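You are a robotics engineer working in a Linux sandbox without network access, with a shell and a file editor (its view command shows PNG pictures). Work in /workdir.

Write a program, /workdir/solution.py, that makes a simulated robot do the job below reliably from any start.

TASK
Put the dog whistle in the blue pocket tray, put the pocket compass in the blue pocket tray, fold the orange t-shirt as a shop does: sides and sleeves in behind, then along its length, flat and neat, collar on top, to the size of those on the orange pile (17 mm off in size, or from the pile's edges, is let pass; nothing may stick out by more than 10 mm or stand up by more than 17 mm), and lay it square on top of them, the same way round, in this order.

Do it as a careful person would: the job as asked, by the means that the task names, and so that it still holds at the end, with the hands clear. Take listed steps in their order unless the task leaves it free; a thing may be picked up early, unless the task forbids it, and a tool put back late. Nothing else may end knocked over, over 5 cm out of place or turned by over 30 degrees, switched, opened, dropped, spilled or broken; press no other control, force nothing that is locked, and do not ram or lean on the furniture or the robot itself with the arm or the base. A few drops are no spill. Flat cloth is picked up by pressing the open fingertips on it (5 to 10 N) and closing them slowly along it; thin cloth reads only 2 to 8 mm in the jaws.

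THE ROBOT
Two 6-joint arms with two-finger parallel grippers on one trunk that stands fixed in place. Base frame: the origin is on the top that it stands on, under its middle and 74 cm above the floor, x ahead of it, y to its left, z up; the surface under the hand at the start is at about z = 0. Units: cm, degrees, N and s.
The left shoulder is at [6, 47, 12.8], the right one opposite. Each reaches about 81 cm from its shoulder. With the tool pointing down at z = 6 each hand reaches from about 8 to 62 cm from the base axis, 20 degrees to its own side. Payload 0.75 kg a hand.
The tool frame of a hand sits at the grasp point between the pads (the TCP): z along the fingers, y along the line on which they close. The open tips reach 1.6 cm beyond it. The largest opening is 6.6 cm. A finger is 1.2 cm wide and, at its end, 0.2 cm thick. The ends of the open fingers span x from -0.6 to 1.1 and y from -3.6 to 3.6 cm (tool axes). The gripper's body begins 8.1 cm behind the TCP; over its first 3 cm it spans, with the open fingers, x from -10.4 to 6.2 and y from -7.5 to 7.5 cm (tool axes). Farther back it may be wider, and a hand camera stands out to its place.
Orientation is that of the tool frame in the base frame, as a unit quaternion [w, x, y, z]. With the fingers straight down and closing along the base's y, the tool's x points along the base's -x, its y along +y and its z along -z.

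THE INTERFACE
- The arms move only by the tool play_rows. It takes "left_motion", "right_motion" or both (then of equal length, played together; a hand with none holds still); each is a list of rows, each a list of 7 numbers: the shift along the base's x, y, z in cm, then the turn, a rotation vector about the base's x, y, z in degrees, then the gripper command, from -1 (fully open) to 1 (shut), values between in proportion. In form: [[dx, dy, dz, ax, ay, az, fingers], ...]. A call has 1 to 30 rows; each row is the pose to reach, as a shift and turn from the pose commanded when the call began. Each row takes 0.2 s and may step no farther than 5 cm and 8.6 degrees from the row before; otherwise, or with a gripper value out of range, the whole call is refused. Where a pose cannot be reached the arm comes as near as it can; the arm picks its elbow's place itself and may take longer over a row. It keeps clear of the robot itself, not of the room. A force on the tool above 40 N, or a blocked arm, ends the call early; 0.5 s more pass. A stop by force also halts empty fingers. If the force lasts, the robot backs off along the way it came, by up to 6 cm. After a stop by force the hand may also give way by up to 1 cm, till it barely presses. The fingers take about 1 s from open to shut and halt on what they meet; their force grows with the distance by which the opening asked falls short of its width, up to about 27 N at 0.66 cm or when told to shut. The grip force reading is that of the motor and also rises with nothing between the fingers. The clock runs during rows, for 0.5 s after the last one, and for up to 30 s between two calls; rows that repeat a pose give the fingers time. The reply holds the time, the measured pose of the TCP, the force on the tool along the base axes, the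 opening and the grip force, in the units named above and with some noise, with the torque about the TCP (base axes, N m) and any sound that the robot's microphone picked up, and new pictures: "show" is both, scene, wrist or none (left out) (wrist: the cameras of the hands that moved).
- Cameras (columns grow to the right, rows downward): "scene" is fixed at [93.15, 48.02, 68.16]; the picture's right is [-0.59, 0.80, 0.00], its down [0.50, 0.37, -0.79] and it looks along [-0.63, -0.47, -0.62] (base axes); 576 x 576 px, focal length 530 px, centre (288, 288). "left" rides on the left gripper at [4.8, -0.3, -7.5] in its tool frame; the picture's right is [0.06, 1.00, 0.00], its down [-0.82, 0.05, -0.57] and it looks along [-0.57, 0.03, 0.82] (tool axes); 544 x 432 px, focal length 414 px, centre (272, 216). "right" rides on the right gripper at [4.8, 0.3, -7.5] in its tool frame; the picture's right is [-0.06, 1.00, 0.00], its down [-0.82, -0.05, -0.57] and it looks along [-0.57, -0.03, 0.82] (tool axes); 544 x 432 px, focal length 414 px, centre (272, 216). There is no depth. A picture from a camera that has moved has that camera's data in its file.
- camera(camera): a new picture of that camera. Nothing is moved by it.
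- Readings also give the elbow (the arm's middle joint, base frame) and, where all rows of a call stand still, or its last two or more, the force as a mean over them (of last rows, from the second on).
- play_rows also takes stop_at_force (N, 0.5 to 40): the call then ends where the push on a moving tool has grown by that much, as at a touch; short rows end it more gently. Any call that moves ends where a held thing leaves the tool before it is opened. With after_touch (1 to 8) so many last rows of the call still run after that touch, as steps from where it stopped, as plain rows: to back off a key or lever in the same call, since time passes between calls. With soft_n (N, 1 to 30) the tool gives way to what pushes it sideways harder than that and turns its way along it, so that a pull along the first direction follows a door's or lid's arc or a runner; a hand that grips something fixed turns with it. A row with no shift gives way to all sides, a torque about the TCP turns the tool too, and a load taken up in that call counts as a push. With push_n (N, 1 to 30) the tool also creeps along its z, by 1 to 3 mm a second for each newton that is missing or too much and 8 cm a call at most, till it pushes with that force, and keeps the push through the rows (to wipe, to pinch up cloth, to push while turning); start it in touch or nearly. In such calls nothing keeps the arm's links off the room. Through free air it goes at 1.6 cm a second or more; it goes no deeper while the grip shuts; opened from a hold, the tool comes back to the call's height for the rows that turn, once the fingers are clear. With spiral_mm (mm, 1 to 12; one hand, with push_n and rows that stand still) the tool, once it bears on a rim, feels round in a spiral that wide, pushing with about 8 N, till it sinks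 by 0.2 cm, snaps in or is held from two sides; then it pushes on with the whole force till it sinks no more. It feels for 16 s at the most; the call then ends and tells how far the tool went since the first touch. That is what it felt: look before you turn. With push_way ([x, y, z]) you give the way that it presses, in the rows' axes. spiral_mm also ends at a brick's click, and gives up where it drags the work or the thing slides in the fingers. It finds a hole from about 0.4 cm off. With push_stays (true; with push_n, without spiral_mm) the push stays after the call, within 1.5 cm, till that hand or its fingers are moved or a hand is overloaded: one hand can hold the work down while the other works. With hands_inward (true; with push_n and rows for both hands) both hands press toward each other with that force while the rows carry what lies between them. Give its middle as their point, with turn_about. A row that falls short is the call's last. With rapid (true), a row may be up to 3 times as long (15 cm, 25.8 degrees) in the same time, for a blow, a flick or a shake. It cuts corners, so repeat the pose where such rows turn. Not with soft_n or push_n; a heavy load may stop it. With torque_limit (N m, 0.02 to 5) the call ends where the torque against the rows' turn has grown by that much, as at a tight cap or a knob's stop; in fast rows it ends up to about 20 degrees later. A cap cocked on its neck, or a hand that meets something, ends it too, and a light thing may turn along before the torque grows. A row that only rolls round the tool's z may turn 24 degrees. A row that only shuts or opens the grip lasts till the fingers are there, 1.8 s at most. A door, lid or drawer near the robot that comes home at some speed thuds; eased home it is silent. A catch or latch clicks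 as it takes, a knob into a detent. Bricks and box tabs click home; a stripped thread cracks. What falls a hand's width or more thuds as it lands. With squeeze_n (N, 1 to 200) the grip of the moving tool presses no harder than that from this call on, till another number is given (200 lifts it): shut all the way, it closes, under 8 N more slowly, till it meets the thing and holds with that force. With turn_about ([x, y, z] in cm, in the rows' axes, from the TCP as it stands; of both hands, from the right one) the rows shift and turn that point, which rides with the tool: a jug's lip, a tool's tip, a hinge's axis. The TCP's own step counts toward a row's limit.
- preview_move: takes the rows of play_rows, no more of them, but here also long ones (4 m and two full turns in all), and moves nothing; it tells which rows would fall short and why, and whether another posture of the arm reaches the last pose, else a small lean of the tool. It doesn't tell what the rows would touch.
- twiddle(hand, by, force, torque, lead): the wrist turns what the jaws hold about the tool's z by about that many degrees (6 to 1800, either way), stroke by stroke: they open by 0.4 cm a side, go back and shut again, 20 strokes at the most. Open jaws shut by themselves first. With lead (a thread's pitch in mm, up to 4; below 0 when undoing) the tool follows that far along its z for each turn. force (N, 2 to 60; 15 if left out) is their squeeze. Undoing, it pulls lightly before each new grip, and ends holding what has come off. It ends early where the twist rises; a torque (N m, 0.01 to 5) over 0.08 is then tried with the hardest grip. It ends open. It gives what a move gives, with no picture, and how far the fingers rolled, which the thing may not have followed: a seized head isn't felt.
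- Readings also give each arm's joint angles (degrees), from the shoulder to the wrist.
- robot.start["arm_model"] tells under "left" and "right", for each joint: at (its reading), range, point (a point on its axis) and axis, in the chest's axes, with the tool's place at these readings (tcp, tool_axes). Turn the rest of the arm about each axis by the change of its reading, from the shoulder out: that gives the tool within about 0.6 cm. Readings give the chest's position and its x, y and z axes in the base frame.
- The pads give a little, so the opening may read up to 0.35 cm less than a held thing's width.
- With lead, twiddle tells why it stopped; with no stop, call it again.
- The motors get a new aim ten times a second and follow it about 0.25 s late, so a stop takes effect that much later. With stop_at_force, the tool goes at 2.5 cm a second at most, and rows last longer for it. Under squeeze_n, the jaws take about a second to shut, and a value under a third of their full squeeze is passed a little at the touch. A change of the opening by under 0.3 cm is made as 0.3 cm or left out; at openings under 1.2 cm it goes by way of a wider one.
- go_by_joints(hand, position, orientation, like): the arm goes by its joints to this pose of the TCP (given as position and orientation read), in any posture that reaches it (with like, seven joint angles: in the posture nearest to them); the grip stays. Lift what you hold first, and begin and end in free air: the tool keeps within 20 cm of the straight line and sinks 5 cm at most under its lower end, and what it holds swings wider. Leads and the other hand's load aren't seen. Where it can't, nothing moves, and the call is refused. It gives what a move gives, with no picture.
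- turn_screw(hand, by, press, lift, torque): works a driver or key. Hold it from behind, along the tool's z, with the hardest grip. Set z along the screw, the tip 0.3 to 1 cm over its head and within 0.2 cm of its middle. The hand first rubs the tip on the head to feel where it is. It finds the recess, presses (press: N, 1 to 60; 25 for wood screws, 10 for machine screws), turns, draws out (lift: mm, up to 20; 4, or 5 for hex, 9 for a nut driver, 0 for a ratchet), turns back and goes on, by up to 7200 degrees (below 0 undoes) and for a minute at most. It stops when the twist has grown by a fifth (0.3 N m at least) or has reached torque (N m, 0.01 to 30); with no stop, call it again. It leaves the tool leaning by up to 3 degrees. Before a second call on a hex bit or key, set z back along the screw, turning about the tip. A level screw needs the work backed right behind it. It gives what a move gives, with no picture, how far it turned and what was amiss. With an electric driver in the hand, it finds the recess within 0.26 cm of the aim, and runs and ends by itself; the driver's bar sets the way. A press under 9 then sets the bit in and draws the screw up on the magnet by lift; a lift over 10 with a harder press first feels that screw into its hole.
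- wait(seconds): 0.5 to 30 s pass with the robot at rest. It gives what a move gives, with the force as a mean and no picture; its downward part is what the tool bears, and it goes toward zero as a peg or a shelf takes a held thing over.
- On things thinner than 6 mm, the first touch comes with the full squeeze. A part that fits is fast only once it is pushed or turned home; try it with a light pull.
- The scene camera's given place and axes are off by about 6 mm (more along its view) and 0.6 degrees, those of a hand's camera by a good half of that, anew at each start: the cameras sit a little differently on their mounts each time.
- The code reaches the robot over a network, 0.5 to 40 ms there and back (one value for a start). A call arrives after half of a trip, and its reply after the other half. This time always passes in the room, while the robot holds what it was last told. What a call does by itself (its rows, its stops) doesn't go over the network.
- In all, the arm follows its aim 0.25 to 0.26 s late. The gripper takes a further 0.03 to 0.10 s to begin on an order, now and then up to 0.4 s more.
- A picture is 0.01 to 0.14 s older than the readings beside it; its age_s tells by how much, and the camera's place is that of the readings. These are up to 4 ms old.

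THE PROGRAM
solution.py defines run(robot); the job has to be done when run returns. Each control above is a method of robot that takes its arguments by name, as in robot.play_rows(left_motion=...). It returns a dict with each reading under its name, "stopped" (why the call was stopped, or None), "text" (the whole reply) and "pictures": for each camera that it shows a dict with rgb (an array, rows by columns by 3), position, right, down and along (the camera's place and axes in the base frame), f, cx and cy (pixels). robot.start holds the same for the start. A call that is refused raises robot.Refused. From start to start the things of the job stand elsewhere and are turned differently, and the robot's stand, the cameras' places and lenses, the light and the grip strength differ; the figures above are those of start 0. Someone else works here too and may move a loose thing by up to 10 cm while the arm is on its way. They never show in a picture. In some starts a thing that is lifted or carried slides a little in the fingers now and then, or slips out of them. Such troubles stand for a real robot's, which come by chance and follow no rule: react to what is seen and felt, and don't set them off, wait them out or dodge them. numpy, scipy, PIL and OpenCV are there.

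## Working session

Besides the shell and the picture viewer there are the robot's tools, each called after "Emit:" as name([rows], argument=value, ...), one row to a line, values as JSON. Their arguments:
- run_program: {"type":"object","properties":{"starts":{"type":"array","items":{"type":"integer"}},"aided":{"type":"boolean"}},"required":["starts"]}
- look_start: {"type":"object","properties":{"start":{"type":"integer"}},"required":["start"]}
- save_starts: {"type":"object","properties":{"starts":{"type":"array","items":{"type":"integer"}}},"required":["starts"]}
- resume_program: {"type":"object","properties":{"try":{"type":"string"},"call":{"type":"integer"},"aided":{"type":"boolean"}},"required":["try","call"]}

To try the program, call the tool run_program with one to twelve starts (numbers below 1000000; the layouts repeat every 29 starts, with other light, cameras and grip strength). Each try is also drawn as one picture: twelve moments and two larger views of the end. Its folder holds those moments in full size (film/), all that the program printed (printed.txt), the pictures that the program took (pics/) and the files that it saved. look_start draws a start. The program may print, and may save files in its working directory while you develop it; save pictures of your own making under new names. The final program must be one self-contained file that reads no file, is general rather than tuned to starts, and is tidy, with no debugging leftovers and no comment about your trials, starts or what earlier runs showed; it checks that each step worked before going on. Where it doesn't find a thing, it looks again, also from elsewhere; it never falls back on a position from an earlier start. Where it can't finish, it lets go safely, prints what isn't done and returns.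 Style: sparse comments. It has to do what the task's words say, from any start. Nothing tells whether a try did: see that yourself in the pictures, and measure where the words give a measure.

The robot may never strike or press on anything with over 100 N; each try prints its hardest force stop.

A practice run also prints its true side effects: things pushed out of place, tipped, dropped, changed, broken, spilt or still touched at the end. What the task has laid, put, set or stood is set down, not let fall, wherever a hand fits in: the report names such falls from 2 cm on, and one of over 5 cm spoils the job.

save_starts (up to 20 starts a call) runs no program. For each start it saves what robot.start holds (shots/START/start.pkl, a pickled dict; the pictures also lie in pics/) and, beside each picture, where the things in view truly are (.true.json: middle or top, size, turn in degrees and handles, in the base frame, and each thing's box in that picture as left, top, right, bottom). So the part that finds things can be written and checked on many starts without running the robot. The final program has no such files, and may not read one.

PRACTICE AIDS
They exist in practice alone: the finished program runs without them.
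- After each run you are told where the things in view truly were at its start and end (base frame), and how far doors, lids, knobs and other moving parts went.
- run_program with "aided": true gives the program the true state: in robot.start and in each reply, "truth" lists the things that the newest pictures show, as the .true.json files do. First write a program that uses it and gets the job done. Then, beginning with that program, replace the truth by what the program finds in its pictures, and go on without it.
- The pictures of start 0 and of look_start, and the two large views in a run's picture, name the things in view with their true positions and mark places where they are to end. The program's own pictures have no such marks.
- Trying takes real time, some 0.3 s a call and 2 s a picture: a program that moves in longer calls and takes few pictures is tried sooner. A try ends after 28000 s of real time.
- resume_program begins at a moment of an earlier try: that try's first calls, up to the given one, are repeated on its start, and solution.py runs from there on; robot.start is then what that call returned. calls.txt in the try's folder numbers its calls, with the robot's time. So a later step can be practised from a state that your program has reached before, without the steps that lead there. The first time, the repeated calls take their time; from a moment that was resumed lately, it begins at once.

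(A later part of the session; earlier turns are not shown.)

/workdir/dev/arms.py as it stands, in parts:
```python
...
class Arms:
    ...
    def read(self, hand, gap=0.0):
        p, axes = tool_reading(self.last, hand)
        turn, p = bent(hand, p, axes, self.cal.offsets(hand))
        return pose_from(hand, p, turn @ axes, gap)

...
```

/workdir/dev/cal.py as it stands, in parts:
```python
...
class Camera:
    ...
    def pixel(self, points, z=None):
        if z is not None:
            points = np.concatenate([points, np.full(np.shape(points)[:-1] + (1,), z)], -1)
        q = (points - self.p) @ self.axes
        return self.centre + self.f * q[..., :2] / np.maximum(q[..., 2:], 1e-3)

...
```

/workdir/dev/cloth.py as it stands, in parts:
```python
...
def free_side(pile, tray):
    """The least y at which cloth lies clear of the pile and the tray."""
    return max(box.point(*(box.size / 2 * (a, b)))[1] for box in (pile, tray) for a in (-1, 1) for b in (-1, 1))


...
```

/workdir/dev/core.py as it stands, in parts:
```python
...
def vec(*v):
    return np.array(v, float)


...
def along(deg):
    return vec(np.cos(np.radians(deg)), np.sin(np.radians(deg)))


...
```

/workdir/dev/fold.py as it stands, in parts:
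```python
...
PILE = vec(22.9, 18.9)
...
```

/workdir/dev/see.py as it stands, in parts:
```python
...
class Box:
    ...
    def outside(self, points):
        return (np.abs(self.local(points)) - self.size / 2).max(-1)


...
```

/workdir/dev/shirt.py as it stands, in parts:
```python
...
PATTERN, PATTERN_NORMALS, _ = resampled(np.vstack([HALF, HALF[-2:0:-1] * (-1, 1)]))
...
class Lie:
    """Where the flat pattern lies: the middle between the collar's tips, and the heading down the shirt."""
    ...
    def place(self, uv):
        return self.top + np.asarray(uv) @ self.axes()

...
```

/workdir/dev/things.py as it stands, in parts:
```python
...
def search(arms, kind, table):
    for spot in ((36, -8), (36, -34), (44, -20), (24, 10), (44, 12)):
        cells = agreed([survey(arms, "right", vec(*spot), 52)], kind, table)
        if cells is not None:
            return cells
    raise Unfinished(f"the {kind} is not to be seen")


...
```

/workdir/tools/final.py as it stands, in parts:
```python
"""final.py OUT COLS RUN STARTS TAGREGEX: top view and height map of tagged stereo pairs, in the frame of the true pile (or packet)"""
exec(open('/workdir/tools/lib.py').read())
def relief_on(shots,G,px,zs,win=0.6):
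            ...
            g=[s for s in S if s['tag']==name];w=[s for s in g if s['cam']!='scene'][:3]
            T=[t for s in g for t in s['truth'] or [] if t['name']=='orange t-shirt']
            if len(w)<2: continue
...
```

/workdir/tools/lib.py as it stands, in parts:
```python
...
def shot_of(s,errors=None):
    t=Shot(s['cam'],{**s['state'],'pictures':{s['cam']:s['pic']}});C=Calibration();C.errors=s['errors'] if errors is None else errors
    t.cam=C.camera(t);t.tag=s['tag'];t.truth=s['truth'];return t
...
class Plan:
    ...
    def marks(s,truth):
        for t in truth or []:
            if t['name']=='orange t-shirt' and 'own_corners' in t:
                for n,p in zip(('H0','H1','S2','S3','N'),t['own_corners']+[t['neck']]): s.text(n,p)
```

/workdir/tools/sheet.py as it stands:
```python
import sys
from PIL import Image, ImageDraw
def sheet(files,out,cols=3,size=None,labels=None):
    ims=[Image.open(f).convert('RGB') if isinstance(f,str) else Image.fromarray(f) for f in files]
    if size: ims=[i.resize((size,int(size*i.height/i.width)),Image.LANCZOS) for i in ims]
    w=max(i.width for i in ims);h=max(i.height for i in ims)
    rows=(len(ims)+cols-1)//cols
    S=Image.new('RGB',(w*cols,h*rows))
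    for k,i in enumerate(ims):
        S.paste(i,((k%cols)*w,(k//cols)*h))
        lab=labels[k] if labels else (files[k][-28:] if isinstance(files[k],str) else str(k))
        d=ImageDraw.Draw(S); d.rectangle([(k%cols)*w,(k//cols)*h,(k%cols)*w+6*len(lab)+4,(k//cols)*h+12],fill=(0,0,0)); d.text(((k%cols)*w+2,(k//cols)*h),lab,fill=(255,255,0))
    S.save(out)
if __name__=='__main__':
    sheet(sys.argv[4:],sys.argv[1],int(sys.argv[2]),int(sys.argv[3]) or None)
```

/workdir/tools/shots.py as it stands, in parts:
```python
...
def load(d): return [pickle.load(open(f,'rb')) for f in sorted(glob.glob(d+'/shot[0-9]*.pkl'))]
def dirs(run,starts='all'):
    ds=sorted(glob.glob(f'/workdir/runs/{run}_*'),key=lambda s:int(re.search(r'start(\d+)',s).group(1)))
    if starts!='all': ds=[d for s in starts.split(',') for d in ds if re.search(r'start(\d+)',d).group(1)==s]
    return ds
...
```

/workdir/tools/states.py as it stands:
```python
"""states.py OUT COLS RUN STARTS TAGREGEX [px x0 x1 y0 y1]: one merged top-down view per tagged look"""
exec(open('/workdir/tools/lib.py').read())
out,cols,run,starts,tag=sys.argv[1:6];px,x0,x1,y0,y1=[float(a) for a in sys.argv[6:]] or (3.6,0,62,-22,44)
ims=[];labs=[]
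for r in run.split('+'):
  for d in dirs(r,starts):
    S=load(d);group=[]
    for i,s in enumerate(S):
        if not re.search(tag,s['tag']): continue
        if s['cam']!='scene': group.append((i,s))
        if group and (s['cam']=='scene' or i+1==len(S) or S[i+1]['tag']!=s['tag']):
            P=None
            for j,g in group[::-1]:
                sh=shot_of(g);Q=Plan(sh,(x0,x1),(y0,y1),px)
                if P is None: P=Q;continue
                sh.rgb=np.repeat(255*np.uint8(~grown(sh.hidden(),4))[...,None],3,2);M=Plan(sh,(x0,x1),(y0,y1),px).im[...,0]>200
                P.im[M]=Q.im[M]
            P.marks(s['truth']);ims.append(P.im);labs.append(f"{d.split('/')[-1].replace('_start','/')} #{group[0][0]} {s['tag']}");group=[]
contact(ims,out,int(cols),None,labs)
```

View /workdir/view/a.png

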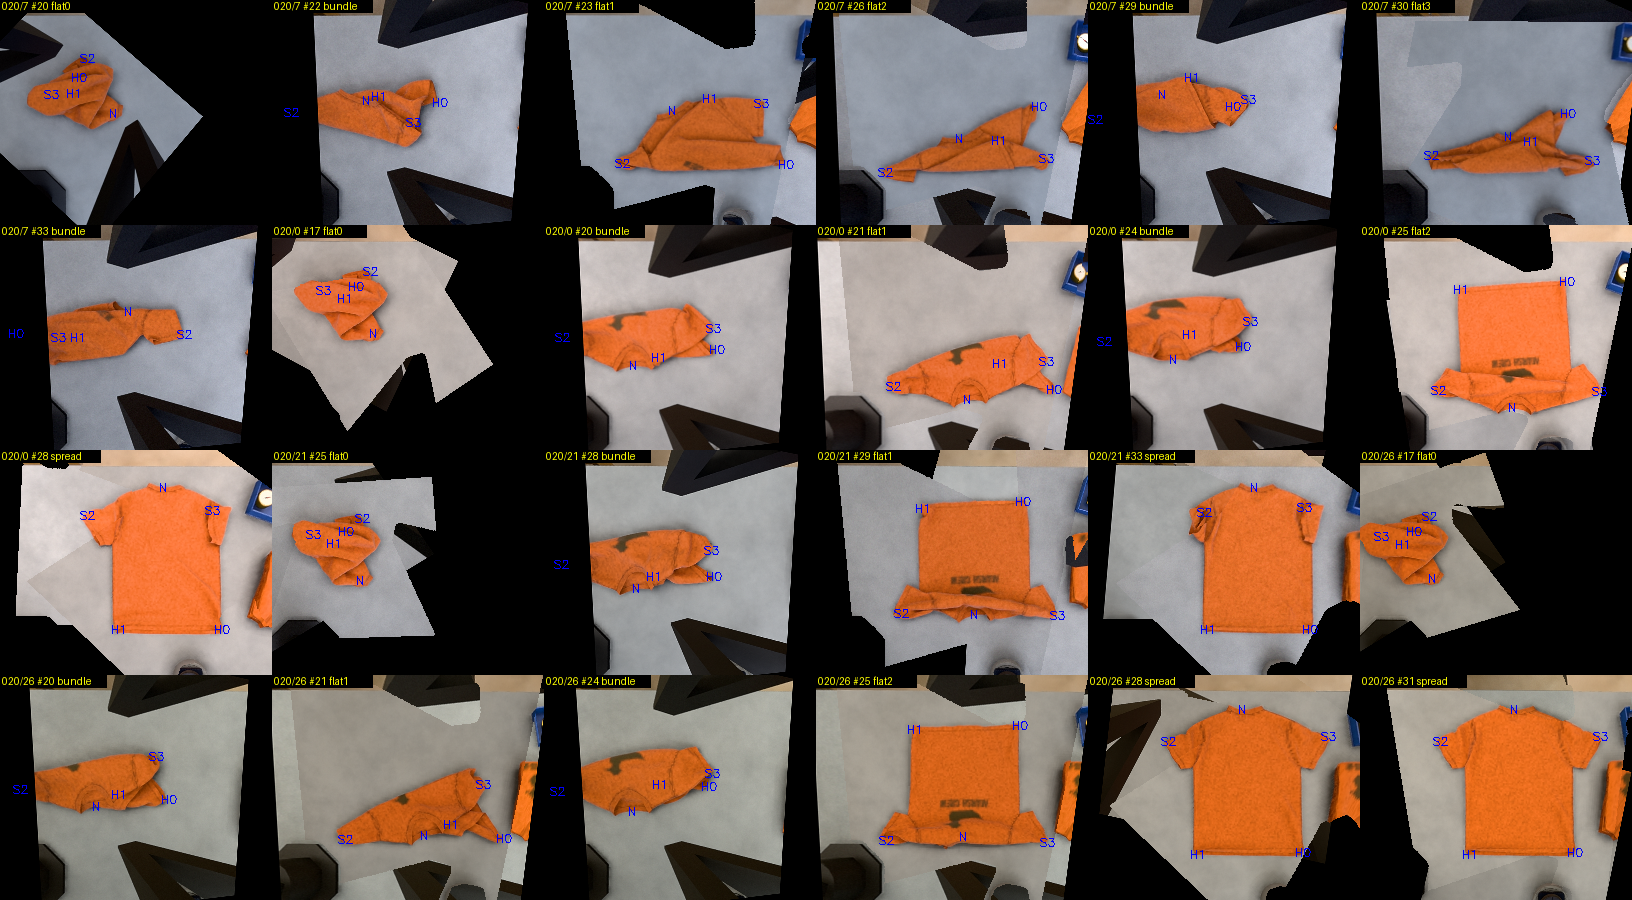

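View /workdir/view/b.png

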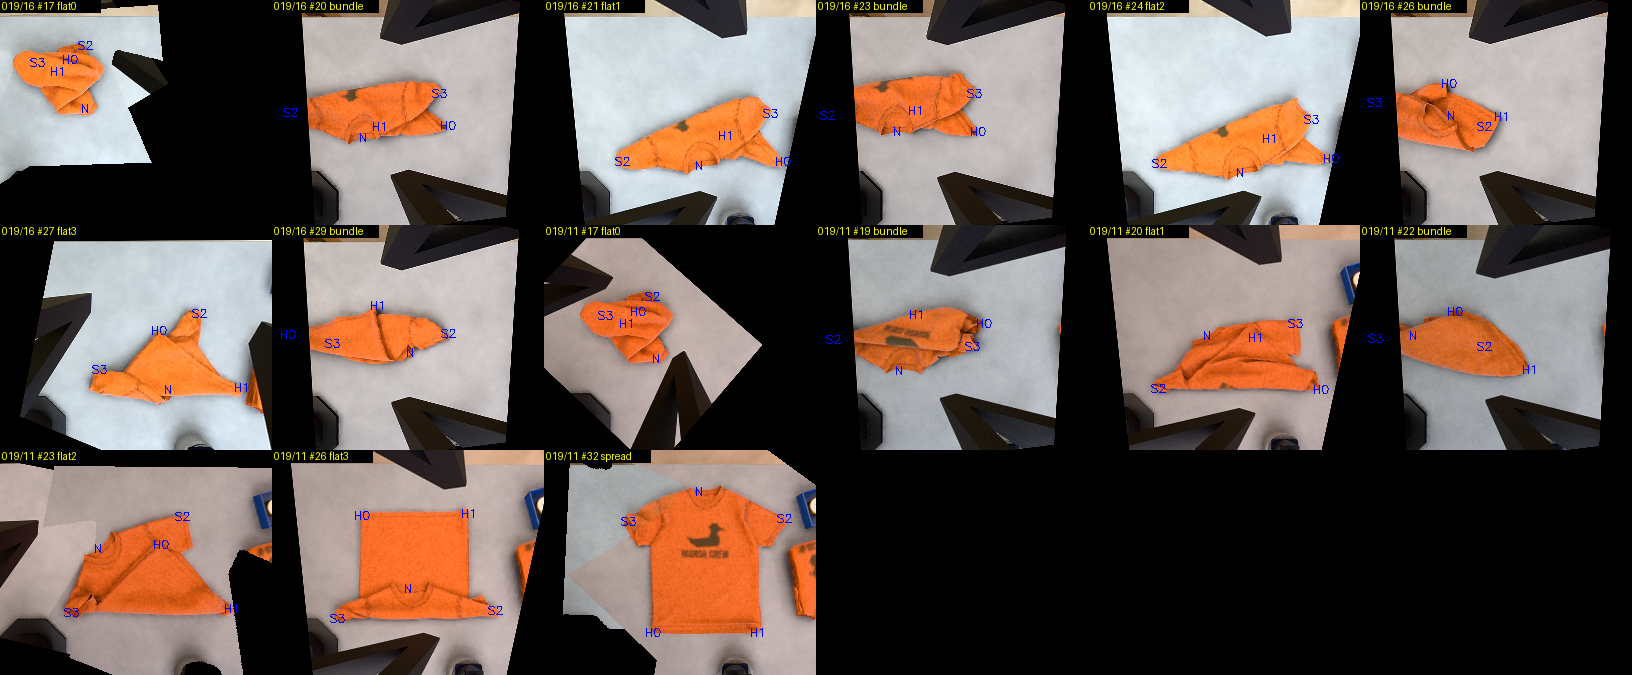

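```bash
cd /workdir; export OMP_NUM_THREADS=1; cat > tools/bundles.py <<'E'
"""bundles.py OUT COLS RUNS: right end of each first bundle, with the next state beside it"""
exec(open('/workdir/tools/lib.py').read())
out,cols,runs=sys.argv[1:4];ims=[];labs=[]
for r in runs.split('+'):
  for d in sorted(glob.glob(f'/workdir/runs/{r}_start*')):
    S=load(d);B=[i for i,s in enumerate(S) if s['tag']=='bundle']
    if not B: continue
    s=S[B[0]];P=Plan(shot_of(s),(19,47),(-4,34),4.6);P.marks(s['truth'])
    nxt=[t for t in S[B[0]:] if t['tag'].startswith('flat')]
    if nxt:
        Q=Plan(shot_of(nxt[0]),(8,56),(-20,45),4.6*28/48);Q.marks(nxt[0]['truth']);im=np.vstack([P.im,cv2.resize(Q.im,P.im.shape[1::-1])])
    else: im=np.vstack([P.im,0*P.im])
    ims.append(im);labs.append(d.split('/')[-1].replace('_start','/'))
contact(ims,out,int(cols),None,labs)
E
python3 tools/bundles.py view/a.png 9 013+014+019+020
```

```text
(no output)
```

View /workdir/view/a.png

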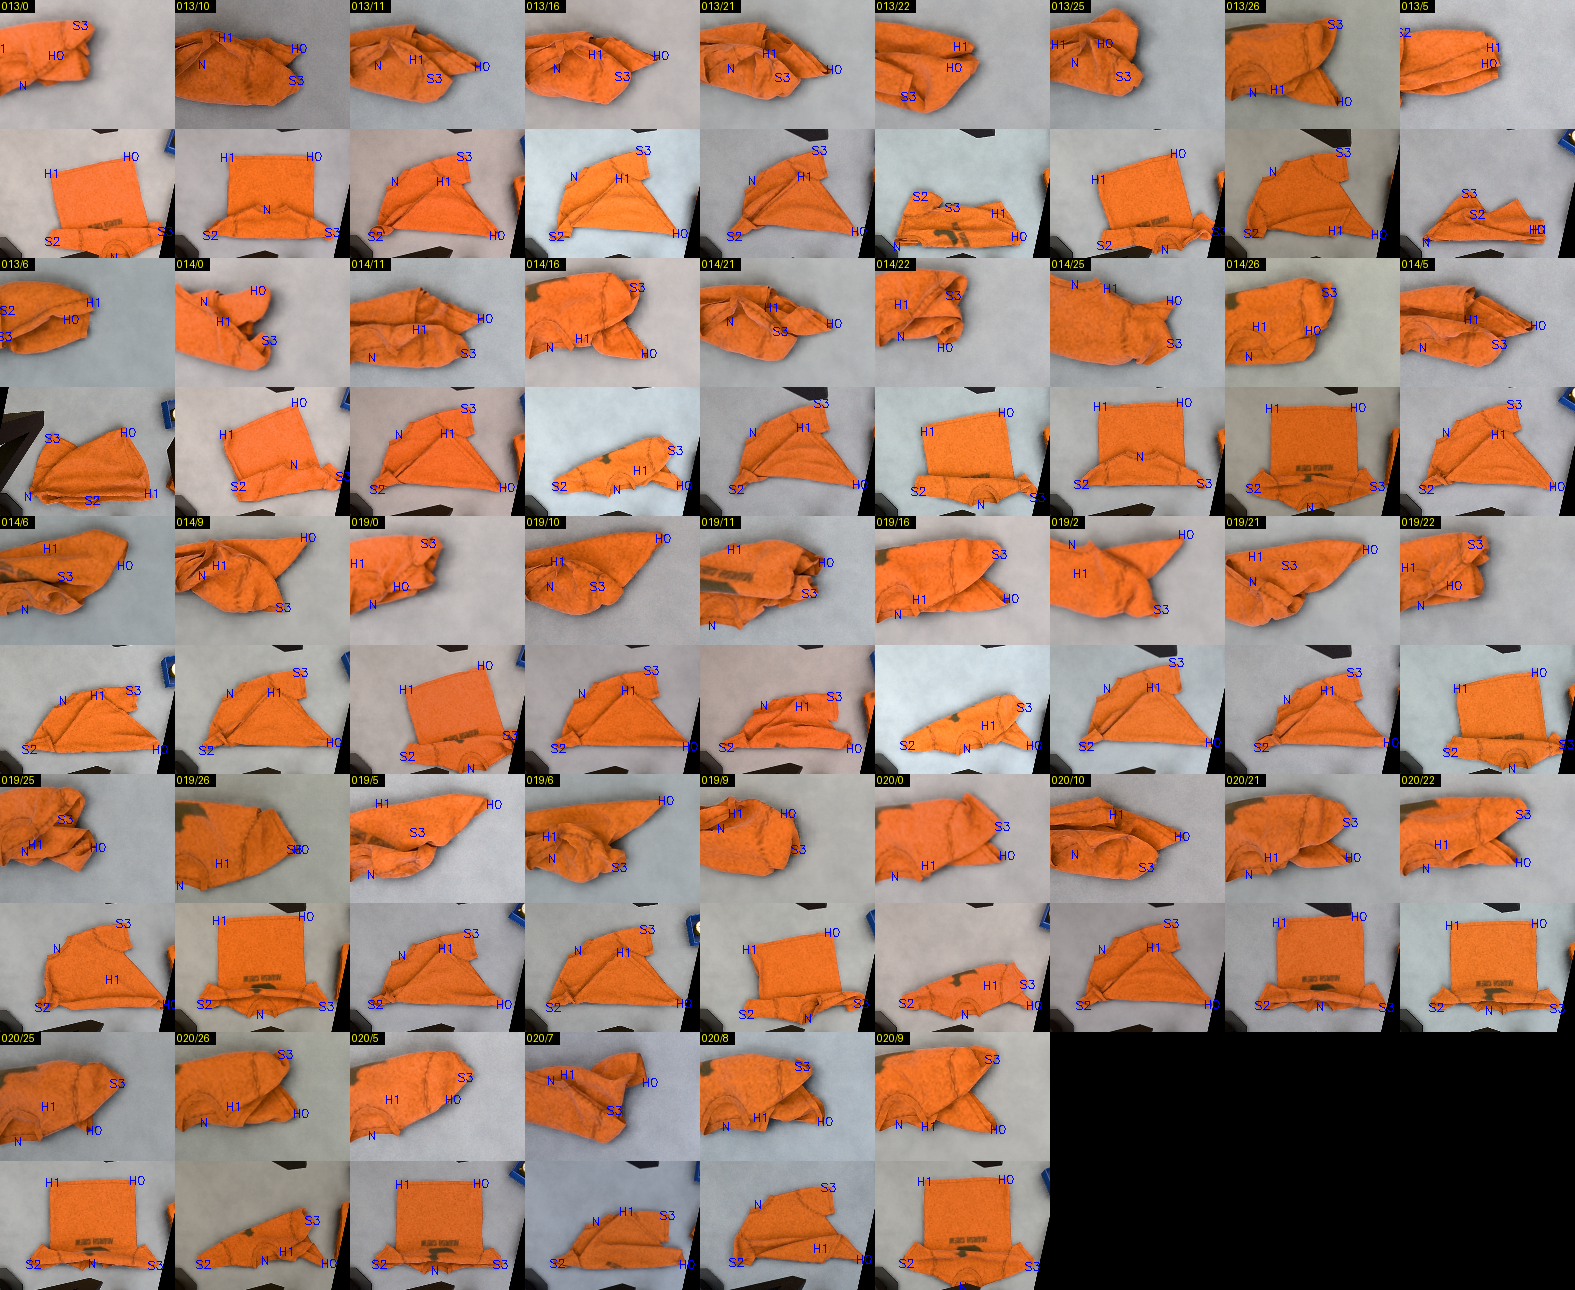

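```bash
cd /workdir; export OMP_NUM_THREADS=1; python3 tools/states.py view/a.png 4 019+020 0,2,5,6,8,9,10,11,21,22,25,26 'spread' 7 30 62 -20 38
```

```text
(no output)
```

View /workdir/view/a.png

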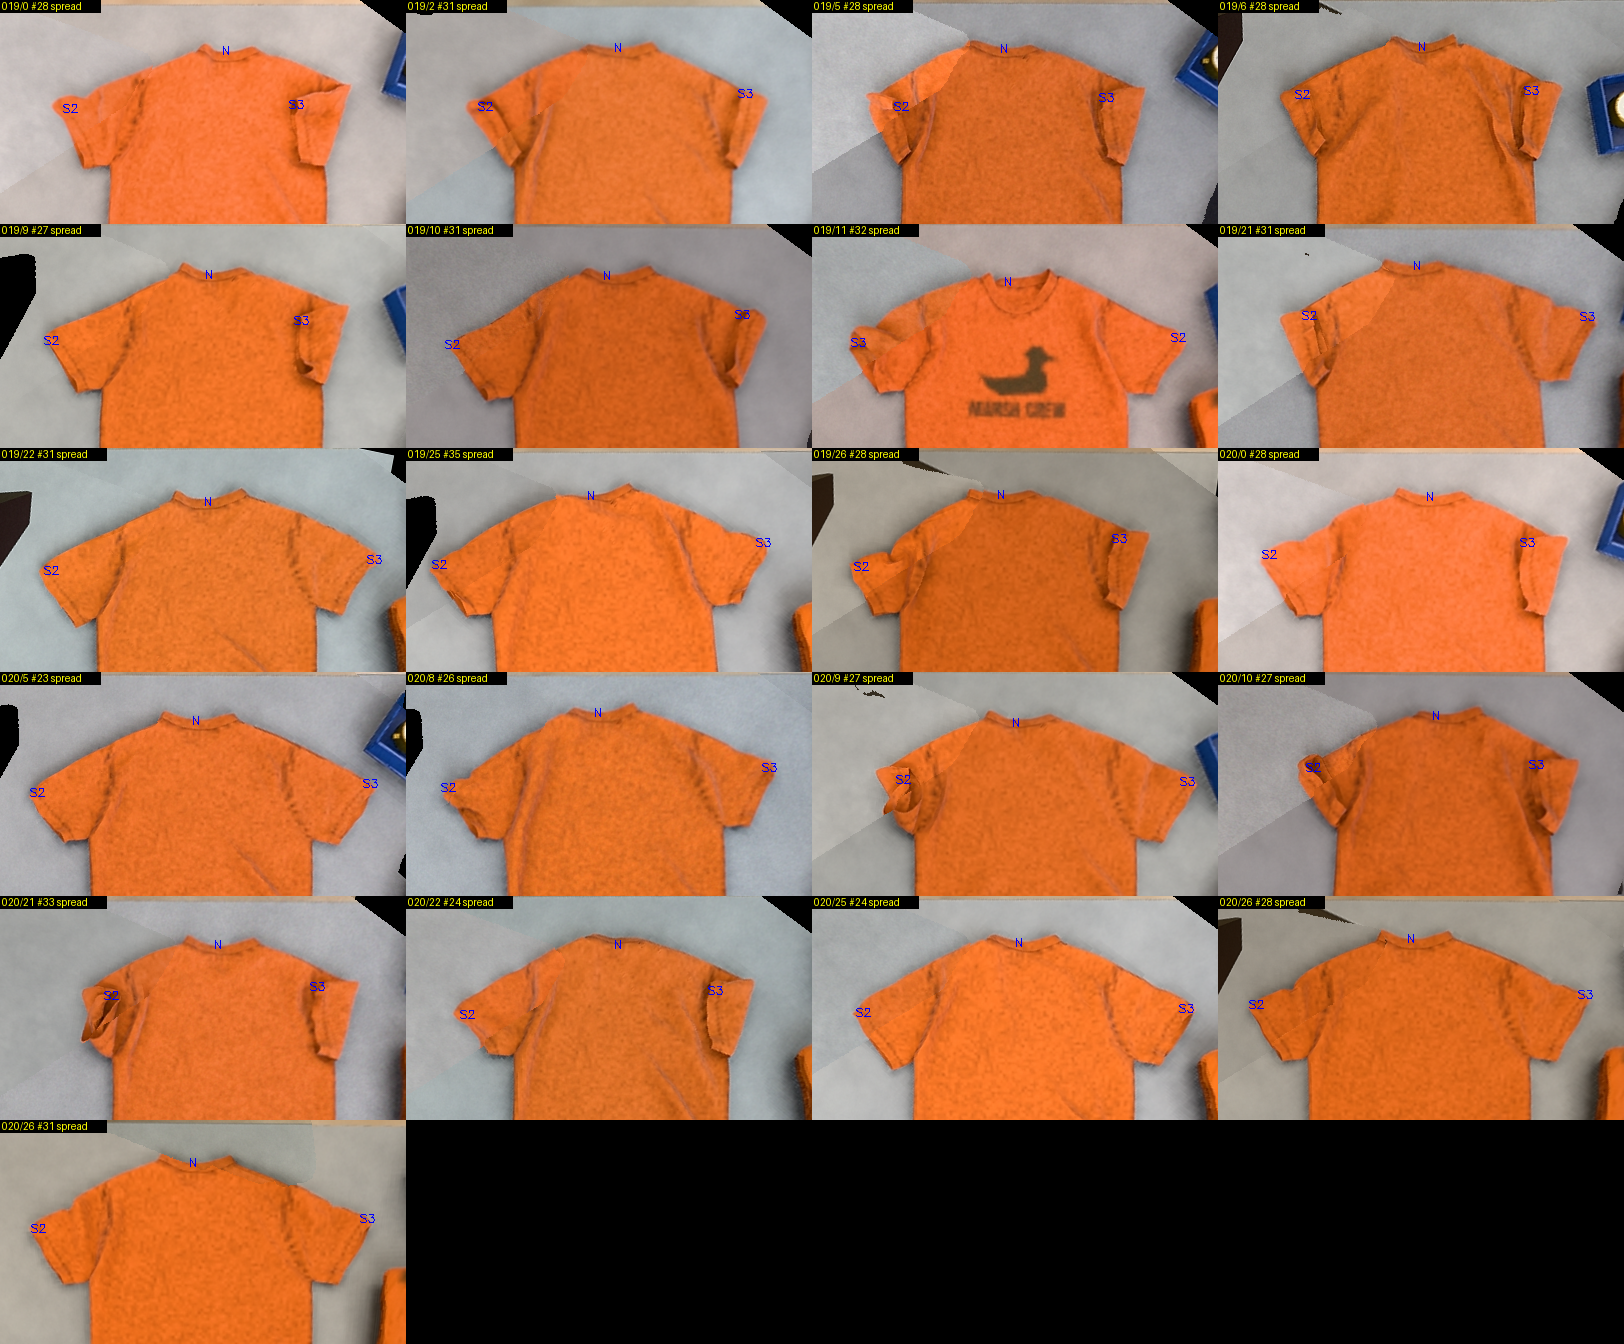

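```bash
cd /workdir; export OMP_NUM_THREADS=1; for k in 5 8 25 0 22 9 10 21; do echo -n "$k: "; awk '/^== /{t=$2} /shirt \{/{match($0,/top_z.: [0-9.]+/); printf "%s=%s ", t, substr($0,RSTART+8,RLENGTH-8)}' runs/020_start$k/log.txt | sed 's/flat[0-9]=[0-9.]* //g'; echo; done; cat > tools/heights.py <<'E'
"""heights.py OUT COLS RUN STARTS TAGREGEX [x0 x1 y0 y1]: top view + stereo height (0..5 cm) on the table"""
import sys;_a=sys.argv;__name__='x'
exec(open('/workdir/tools/final.py').read())
out,cols,run,starts,tag=_a[1:6];x0,x1,y0,y1=[float(a) for a in _a[6:]] or (8,60,-14,14);ims=[];labs=[];px=.16
for r in run.split('+'):
  for d in dirs(r,starts):
    S=load(d)
    for name in sorted({s['tag'] for s in S if re.search(tag,s['tag'])},key=lambda t:[s['tag'] for s in S].index(t)):
        g=[s for s in S if s['tag']==name];w=[s for s in g if s['cam']!='scene'][:4]
        T=[t for s in g for t in s['truth'] or [] if t['name']=='orange t-shirt']
        if len(w)<2: continue
        G=np.stack(np.meshgrid(np.arange(x1,x0,-px),np.arange(y1,y0,-px),indexing='ij'),-1)
        sh=[shot_of(s) for s in w];z,sc=relief_on(sh,G,px,np.arange(-.2,6,.2),.7)
        im=cv2.remap(sh[0].rgb,*np.moveaxis(sh[0].cam.pixel(G,1.5).astype(np.float32),-1,0),cv2.INTER_CUBIC)
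        c=cv2.applyColorMap(np.uint8(np.clip(z/5,0,1)*255),cv2.COLORMAP_JET)[...,::-1].copy();c[sc<.2]=0
        ims+=[im,c];labs+=[d.split('/')[-1].replace('_start','/')+' '+name,f"top {T[0]['top_z']:.1f}" if T else '']
contact(ims,out,int(cols),None,labs)
E
python3 tools/heights.py view/a.png 8 020 5,8,25,0,22,9,10,21 'side1|packet'
```

```text
5: spread=1.9 side0=4.4 slid=3.8 side1=3.8 packet=4.0 piled=8.0 back=7.8 
8: spread=2.6 side0=2.8 slid=2.5 side1=3.1 packet=3.9 piled=8.1 back=8.2 
25: spread=2.2 side0=2.6 slid=2.3 side1=3.7 packet=5.2 piled=8.0 back=8.5 
0: spread=2.7 side0=3.6 slid=3.2 side1=3.3 packet=4.2 piled=9.9 back=9.0 
22: spread=2.6 side0=3.3 slid=3.2 side1=3.9 packet=4.4 piled=8.1 back=8.1 
9: spread=3.0 side0=2.8 slid=3.0 side1=3.5 packet=4.1 piled=8.4 back=8.2 
10: spread=3.4 side0=3.4 slid=3.4 side1=4.3 packet=4.3 piled=10.1 back=10.3 
21: spread=3.0 side0=3.3 slid=3.1 side1=4.1 packet=4.5 piled=8.9 back=8.6 
```

View /workdir/view/a.png

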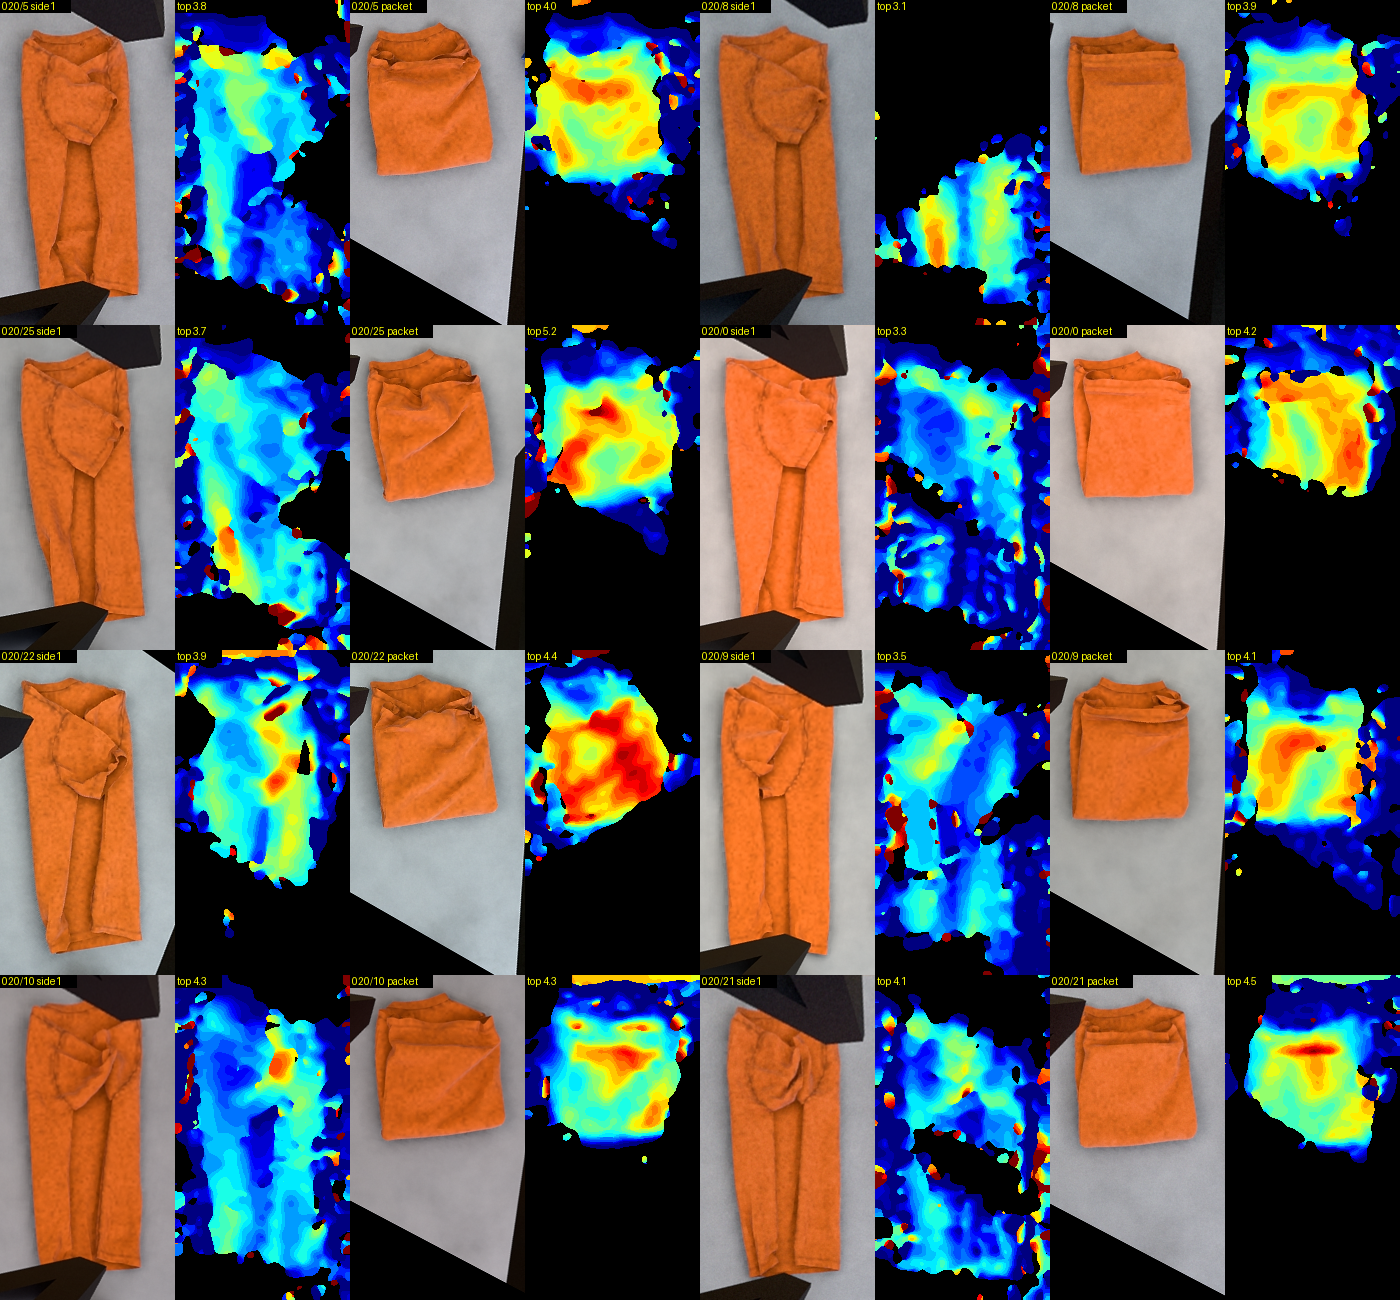

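```bash
cd /workdir; export OMP_NUM_THREADS=1; for k in 9 10 21 8 5 0 22 25; do echo "--- $k"; sed -n '/== spread/,/== packet/p' runs/020_start$k/log.txt | grep -E "^\* (turn|slid|right|spread|strip)|STOP|reach" | sed 's/array//g' | cut -c1-170; done; python3 tools/states.py view/a.png 8 020 9,10,21,8,5,0,22,25 'spread|side0|slid|side1' 5 6 34 -12 28
```

```text
--- 9
* spread 1426 ink 0 lie [56.1  9.3] 183 match 0.75
* turn {'right': (-3, ([12., -1.]), 14, ([25., 30.])), 'left': (-12, ([ 0., -0.]), 30, ([ 17., -31.]))}
* slid Lie(top=([56. ,  1.2]), turn=np.float64(179.8430425272058)) 0.82
* right edge [np.float64(-8.73892250685109), np.float64(-8.807438171973898)]
* turn {'left': (-11, ([ 0., -0.]), 22, ([19., -2.])), 'right': (35, ([20., 14.]), -70, ([20., 29.]))}
* strip Box(centre=([33.8,  2. ]), axis=([-1.,  0.]), size=([44.7, 18.1])) 739.75
* turn {'left': (-91, ([ -1., -24.]), 0, ([ -6., -24.])), 'right': (89, ([ 1., 30.]), 0, ([-14.,  36.]))}
--- 10
* spread 1358 ink 0 lie [56.2  4.7] 178 match 0.67
* turn {'right': (11, ([0., 0.]), -26, ([12., 23.])), 'left': (-17, ([ 0., -0.]), 30, ([ -4., -37.]))}
* slid Lie(top=([56.3,  1.6]), turn=np.float64(182.50357240494097)) 0.8
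* right edge [np.float64(-8.918370207343756), np.float64(-8.71503383412572)]
* turn {'left': (-3, ([ 0., -0.]), 10, ([24., -2.])), 'right': (38, ([14., 11.]), -70, ([19., 30.]))}
* strip Box(centre=([34.6,  0.6]), axis=([-1.,  0.]), size=([44.8, 18.8])) 763.8125
* turn {'left': (-120, ([ -6., -10.]), 60, ([-15., -43.])), 'right': (120, ([-18.,  31.]), -60, ([-15.,  43.]))}
--- 21
* spread 1390 ink 0 lie [55.8  6. ] 180 match 0.69
* turn {'right': (9, ([0., 0.]), -18, ([16., 23.])), 'left': (-15, ([ 0., -0.]), 30, ([ 15., -32.]))}
* slid Lie(top=([56.4,  1.5]), turn=np.float64(181.9129272491135)) 0.83
* right edge [np.float64(-9.104321458218864), np.float64(-8.774224229434292)]
* turn {'left': (-8, ([ 0., -0.]), 19, ([  9., -13.])), 'right': (37, ([14., 11.]), -70, ([19., 29.]))}
* strip Box(centre=([34.1, -0.1]), axis=([-1. , -0.1]), size=([44. , 18.3])) 728.5
* turn {'left': (-116, ([ -8., -16.]), 60, ([-19., -34.])), 'right': (124, ([-20.,  30.]), -60, ([-18.,  42.]))}
--- 8
* spread 1438 ink 0 lie [56.8  8.1] 181 match 0.78
* turn {'right': (5, ([0., 0.]), -9, ([31., 23.])), 'left': (-14, ([ 0., -0.]), 30, ([ -2., -37.]))}
* slid Lie(top=([56.3,  2.6]), turn=np.float64(183.76177906690484)) 0.86
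* right edge [np.float64(-9.314154623937656), np.float64(-8.587175033114082)]
* turn {'left': (1, ([0., 0.]), 6, ([ 14., -14.])), 'right': (29, ([16.,  9.]), -50, ([13., 33.]))}
* strip Box(centre=([33.8,  1. ]), axis=([-1. , -0.1]), size=([44.7, 17.8])) 716.1875
* turn {'left': (-85, ([  3., -30.]), 0, ([-12., -31.])), 'right': (95, ([-3., 30.]), 0, ([ 3., 18.]))}
--- 5
* spread 1457 ink 0 lie [56.   9.5] 181 match 0.82
* turn {'right': (3, ([0., 0.]), -5, ([49., 23.])), 'left': (-14, ([ 0., -0.]), 30, ([ 15., -32.]))}
* slid Lie(top=([56.1,  2. ]), turn=np.float64(183.17405955018017)) 0.87
* right edge [np.float64(-8.89169283017542), np.float64(-8.25393876275468)]
* turn {'left': (-2, ([ 0., -0.]), 10, ([ 14., -13.])), 'right': (28, ([16.,  8.]), -50, ([13., 32.]))}
* strip Box(centre=([34.2,  1.2]), axis=([-1. , -0.1]), size=([43.7, 17.6])) 719.625
* turn {'left': (-86, ([  2., -24.]), 0, ([-13., -25.])), 'right': (104, ([-7., 29.]), -20, ([-11.,  37.]))}
--- 0
* spread 1414 ink 0 lie [55.5  6.2] 178 match 0.67
* turn {'right': (13, ([0., 0.]), -30, ([13., 22.])), 'left': (-17, ([ 0., -0.]), 30, ([ -4., -37.]))}
* slid Lie(top=([55.6,  2.6]), turn=np.float64(184.48224422636306)) 0.76
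* right edge [np.float64(-9.420300014703166), np.float64(-8.589859982510108)]
* turn {'left': (-4, ([ 0., -0.]), 16, ([  5., -24.])), 'right': (39, ([9., 8.]), -70, ([18., 30.]))}
* strip Box(centre=([33.9,  0.6]), axis=([-1., -0.]), size=([44.6, 18.1])) 733.5625
* turn {'left': (-88, ([  1., -24.]), 0, ([ -4., -24.])), 'right': (92, ([-1., 30.]), 0, ([-16.,  36.]))}
--- 22
* spread 1373 ink 0 lie [56.3  6.8] 179 match 0.74
* turn {'right': (13, ([0., 0.]), -29, ([24., 19.])), 'left': (-16, ([ 0., -0.]), 30, ([ -3., -37.]))}
* slid Lie(top=([56.2,  2.9]), turn=np.float64(184.0097216367791)) 0.82
* right edge [np.float64(-9.264885253664888), np.float64(-8.70684846593426)]
* turn {'left': (5, ([0., 0.]), -2, ([  7., -15.])), 'right': (29, ([10.,  6.]), -50, ([13., 33.]))}
* strip Box(centre=([33.8,  1. ]), axis=([-1. , -0.1]), size=([44.1, 17.5])) 713.3125
* turn {'left': (-116, ([-11., -21.]), 60, ([-19., -34.])), 'right': (124, ([-17.,  25.]), -60, ([-18.,  42.]))}
--- 25
* spread 1457 ink 0 lie [56.4  6.9] 178 match 0.84
* turn {'right': (4, ([0., 0.]), -12, ([39., 20.])), 'left': (-17, ([ 0., -0.]), 30, ([ -4., -37.]))}
* slid Lie(top=([56.3,  2.9]), turn=np.float64(183.72907050088418)) 0.96
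* right edge [np.float64(-9.412258869319983), np.float64(-8.565127285915645)]
* turn {'left': (-1, ([ 0., -0.]), 10, ([ 14., -13.])), 'right': (29, ([16.,  9.]), -50, ([13., 33.]))}
* strip Box(centre=([34. ,  0.9]), axis=([-1. , -0.1]), size=([44.2, 17.6])) 692.6875
* turn {'left': (-115, ([-13., -27.]), 60, ([-18., -35.])), 'right': (125, ([-17.,  25.]), -60, ([-17.,  47.]))}
```

View /workdir/view/a.png

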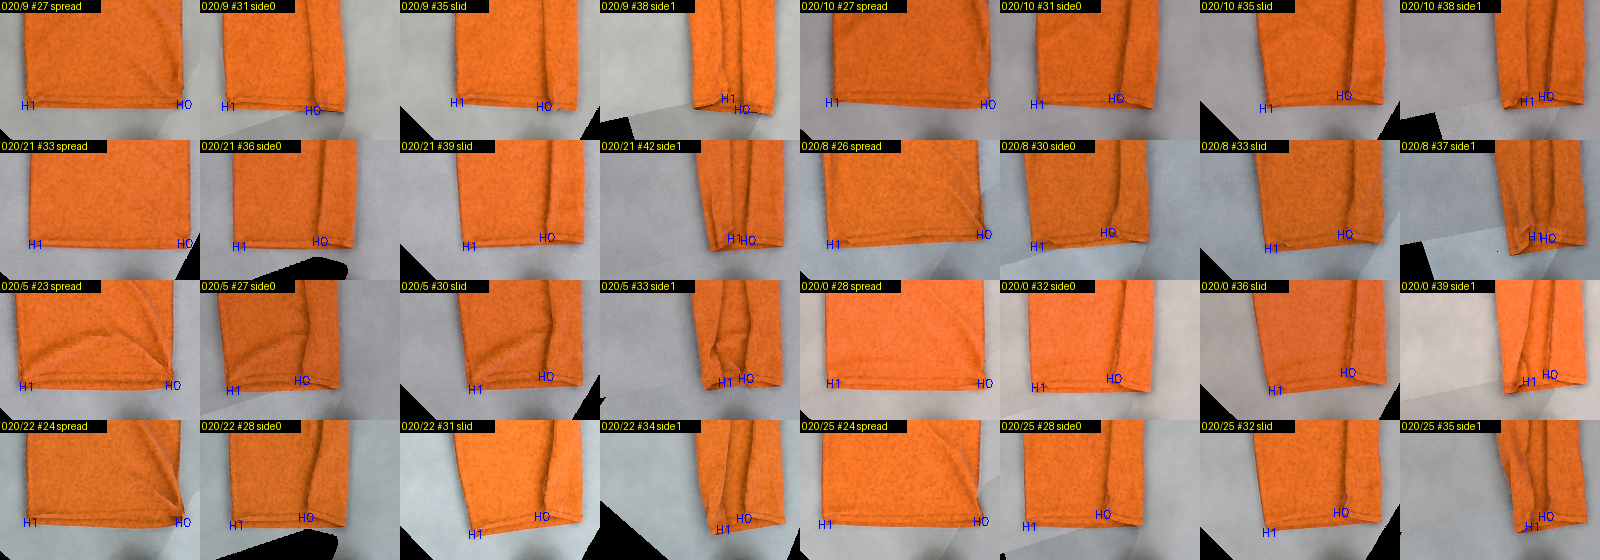

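```bash
cd /workdir; export OMP_NUM_THREADS=1
cat > /tmp/q.py <<'E'
exec(open('/workdir/tools/lib.py').read())
L=pickle.load(open('tools/layouts.pkl','rb'))
print(L[0],L[17])
EDGE={12:54,13:48,14:57,20:56,23:51}
for k,(p,t) in L.items():
    if p is None or t is None: print(k,'none');continue
    pile=Box(vec(*p['centre'][:2]),along(p['yaw']-90),PILE);tray=Box(vec(*t['centre'][:2]),along(t['yaw']),vec(*sorted(t['size'][:2])[::-1]))
    top=np.clip(EDGE.get(k,62)-2,54.5,56.5);r=[]
    for m in (0.5,2):
      for b in (pile,tray):
        r.append(next(y for y in np.arange(-5,30,.5) if b.outside(Lie(vec(top,y),180).place(PATTERN)).min()>m))
    print(k,'top',top,'need y (pile,tray) m=.5',r[:2],'m=2',r[2:],'free',round(free_side(pile,pile),1),round(free_side(tray,tray),1))
E
python3 /tmp/q.py; cat /tmp/t16.py; cat tools/mock2.py
```

```text
exec(open('/workdir/tools/mock2.py').read())
G['peek']=lambda *a:None
import time
pile=Box(vec(24.2,-27.4),along(-13),PILE);tray=Box(vec(51.2,-25.1),along(71),vec(15,10))
def T(name,f):
    A=fresh();A.obstacles={'pile':(pile,4.2),'tray':(tray,2.8)};A.go(parked(*HANDS));t=time.time()
    try: f(A);print(name,'ok',A.last['clock'],round(time.time()-t,1))
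    except Exception as e: print(name,'FAIL',repr(e))
for y in (6,9,12):
    lie=Lie(vec(55,y),180);T(f'right{y}',lambda A:fold_side(A,fake(lie.place(FULL)),lie,-1,9.5,8.7))
    goal=Lie(vec(56.5,1),180);T('slide',lambda A:slide_cloth(A,{h:(lie.place(uv),goal.place(uv)) for h,uv in (('left',(-6.5,37)),('right',(-6.5,8)))}))
half=np.vstack([HALF,[(-8.8,43),(-8.8,2),(-5.4,0),(-3,1)]])
for y in (1,3): 
    lie=Lie(vec(56.5,y),180);T(f'left{y}',lambda A:fold_side(A,fake(lie.place(half)),lie,1,9.5,8.7))
sh=fake(goal.place(np.array([(5.4,0),(8.8,2),(8.8,44),(-8.8,44),(-8.8,2),(-5.4,0)])));strip=strip_of(sh,vec(-1,0))
for a in (0,40): T(f'len{a}',lambda A:fold_length(A,sh,strip,a))
sh=fake(goal.place(np.array([(5.4,0),(9.3,2),(9.3,23),(-9.3,23),(-9.3,2),(-5.4,0)])));packet=strip_of(sh,vec(-1,0))
g=Box(packet.point(packet.size[0]/2+14,0),-packet.axis,PILE);print(g)
T('slide',lambda A:slide_pile(A,pile,g,[tray,packet]))
T('slideback',lambda A:slide_pile(A,g,pile,[tray]))
pile=g
for args in ((-1,70,3.0,2.8,5.2),(-1,58,3.2,2.6,5.2),(-1,30,3.8,2.4,5.2),(-1,45,3.6,2.6,5.2),(-1,0,4.2,2.2,5.4),(1,0,3.0,2.2)):
    T(str(args),lambda A:(args[0]>0 and A.obstacles.pop('pile'),lay_on_pile(A,end_grips(sh,packet,*args),packet,g,45)))
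"""Dry run of the cloth steps on made-up outlines: exec'd with G = solution globals."""
import sys, os, runpy, numpy as np, cv2
sys.path.insert(0,'/workdir/tools')
from mock import Mock
k=int(sys.argv[1]) if len(sys.argv)>1 else 0
os.makedirs(f'/tmp/m/start{k}',exist_ok=True); os.chdir(f'/tmp/m/start{k}')
G={'__name__':'sol'}; exec(open('/workdir/solution.py').read(),G); globals().update({a:b for a,b in G.items() if a!='__name__'})
G['Calibration'].fit=lambda *a:None
G['state']=lambda *a:None
def fake(poly,ink=20):
    s=Sheet.__new__(Sheet); m=np.zeros(GRID.shape[:2],np.uint8)
    cv2.fillPoly(m,[np.int32(np.round((poly-CORNER)/CELL))[:,::-1]],1)
    s.cells=m>0; s.points,s.normals,_=resampled(poly); s.ink=ink; s.gaps=np.array([[-99,0.]]); s.cut=0; s.area=m.sum()*CELL**2
    return s
FULL=np.vstack([HALF,HALF[-2:0:-1]*(-1,1)])
def fresh(): return Arms(Spy(Mock(k,G)))Traceback (most recent call last):
  File "/tmp/q.py", line 3, in <module>
    print(L[0],L[17])
               ~^^^^
KeyError: 17
```

```bash
cd /workdir; export OMP_NUM_THREADS=1; sed -i 's/print(L\[0\],L\[17\])/print(L[0],sorted(L))/' /tmp/q.py; python3 /tmp/q.py; cat tools/mock.py
```

```text
({'centre': array([ 24.2, -27.4]), 'axis': array([ 1. , -0.2]), 'size': array([22.9, 18.9])}, {'centre': array([ 51.2, -25.1]), 'axis': array([0.3, 0.9]), 'size': array([15., 10.])}) [0, 1, 2, 3, 4, 5, 6, 7, 8, 9, 10, 11, 12, 13, 14, 15, 16, 18, 19, 20, 21, 22, 23, 24, 25, 26, 27, 28]
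"""Kinematic stand-in for the robot: checks row limits and reach. Pictures are the start's scene picture warped on the table plane."""
import pickle, json, numpy as np, sys, runpy, time, cv2
from scipy.spatial.transform import Rotation as Rot
class Mock:
    class Refused(Exception): pass
    def __init__(s,k,G):
        s.start=pickle.load(open(f'/workdir/shots/{k}/start.pkl','rb')); s.G=G
        s.start['truth']=json.load(open(f'/workdir/shots/{k}/pics/000_scene.true.json'))['things']
        s.st={k:v for k,v in s.start.items() if k!='pictures'}
    def camera(s,camera):
        pic=s.start['pictures'][camera]
        if camera!='scene':
            p0,A0=s.G['tool_reading'](s.start,camera);p,A=s.G['tool_reading'](s.st,camera);R=A@A0.T
            pic={**pic,'position':p+R@(pic['position']-p0),**{k:R@pic[k] for k in('right','down','along')}}
            c=s.G['Shot'](camera,{**s.st,'pictures':{camera:pic}}).given;sc=s.G['Shot']('scene',s.start)
            u=np.clip(sc.given.pixel(c.ground(np.stack(np.mgrid[:432,:544][::-1],-1)),0),-9,9999).astype(np.float32)
            pic['rgb']=cv2.remap(sc.rgb,u[...,0],u[...,1],cv2.INTER_LINEAR)
        return {'pictures':{camera:pic},'truth':s.start['truth']}
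    def wait(s,seconds): s.st={**s.st,'clock':round(s.st['clock']+seconds,1)};return s.st
    def play_rows(s,**kw):
        st=dict(s.st); st['text']='';k=3 if kw.get('rapid') else 1
        for h in('left','right'):
            m=kw.get(h+'_motion')
            if not m: continue
            assert len(m)<=30
            p0=np.array(st[h+'_position']);w,x,y,z=st[h+'_orientation'];r0=Rot.from_quat([x,y,z,w]);pp,rp=p0,r0
            for r in m:
                p=p0+r[:3];R=Rot.from_rotvec(r[3:6],degrees=True)*r0
                assert np.linalg.norm(p-pp)<=5*k and np.degrees((R*rp.inv()).magnitude())<=8.6*k,(h,r)
                q=s.G['pose_from'](h,p,R.as_matrix(),0); sn=s.G['strain'](h,q)
                if sn>3: print('   strain',h,round(sn),p,np.round(s.G['joints'](h,q)))
                pp,rp=p,R
            x,y,z,w=rp.as_quat(); st[h+'_position']=list(pp); st[h+'_orientation']=[w,x,y,z]; st[h+'_grip_width']=round(max(.3,3.3*(1-m[-1][6])),2); n=len(m)
        st['clock']=round(st['clock']+.2*n+.5,1); s.st=st; return st
if __name__=='__main__':
    import os; os.makedirs('/tmp/m/start%s'%sys.argv[1],exist_ok=True); os.chdir('/tmp/m/start%s'%sys.argv[1])
    G=runpy.run_path('/workdir/solution.py'); G['Calibration'].fit=lambda *a:None; G['Calibration'].tip_doubt=lambda *a:0
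    G['run'](Mock(int(sys.argv[1]),G))Traceback (most recent call last):
  File "/tmp/q.py", line 7, in <module>
    pile=Box(vec(*p['centre'][:2]),along(p['yaw']-90),PILE);tray=Box(vec(*t['centre'][:2]),along(t['yaw']),vec(*sorted(t['size'][:2])[::-1]))
                                         ~^^^^^^^
KeyError: 'yaw'
```

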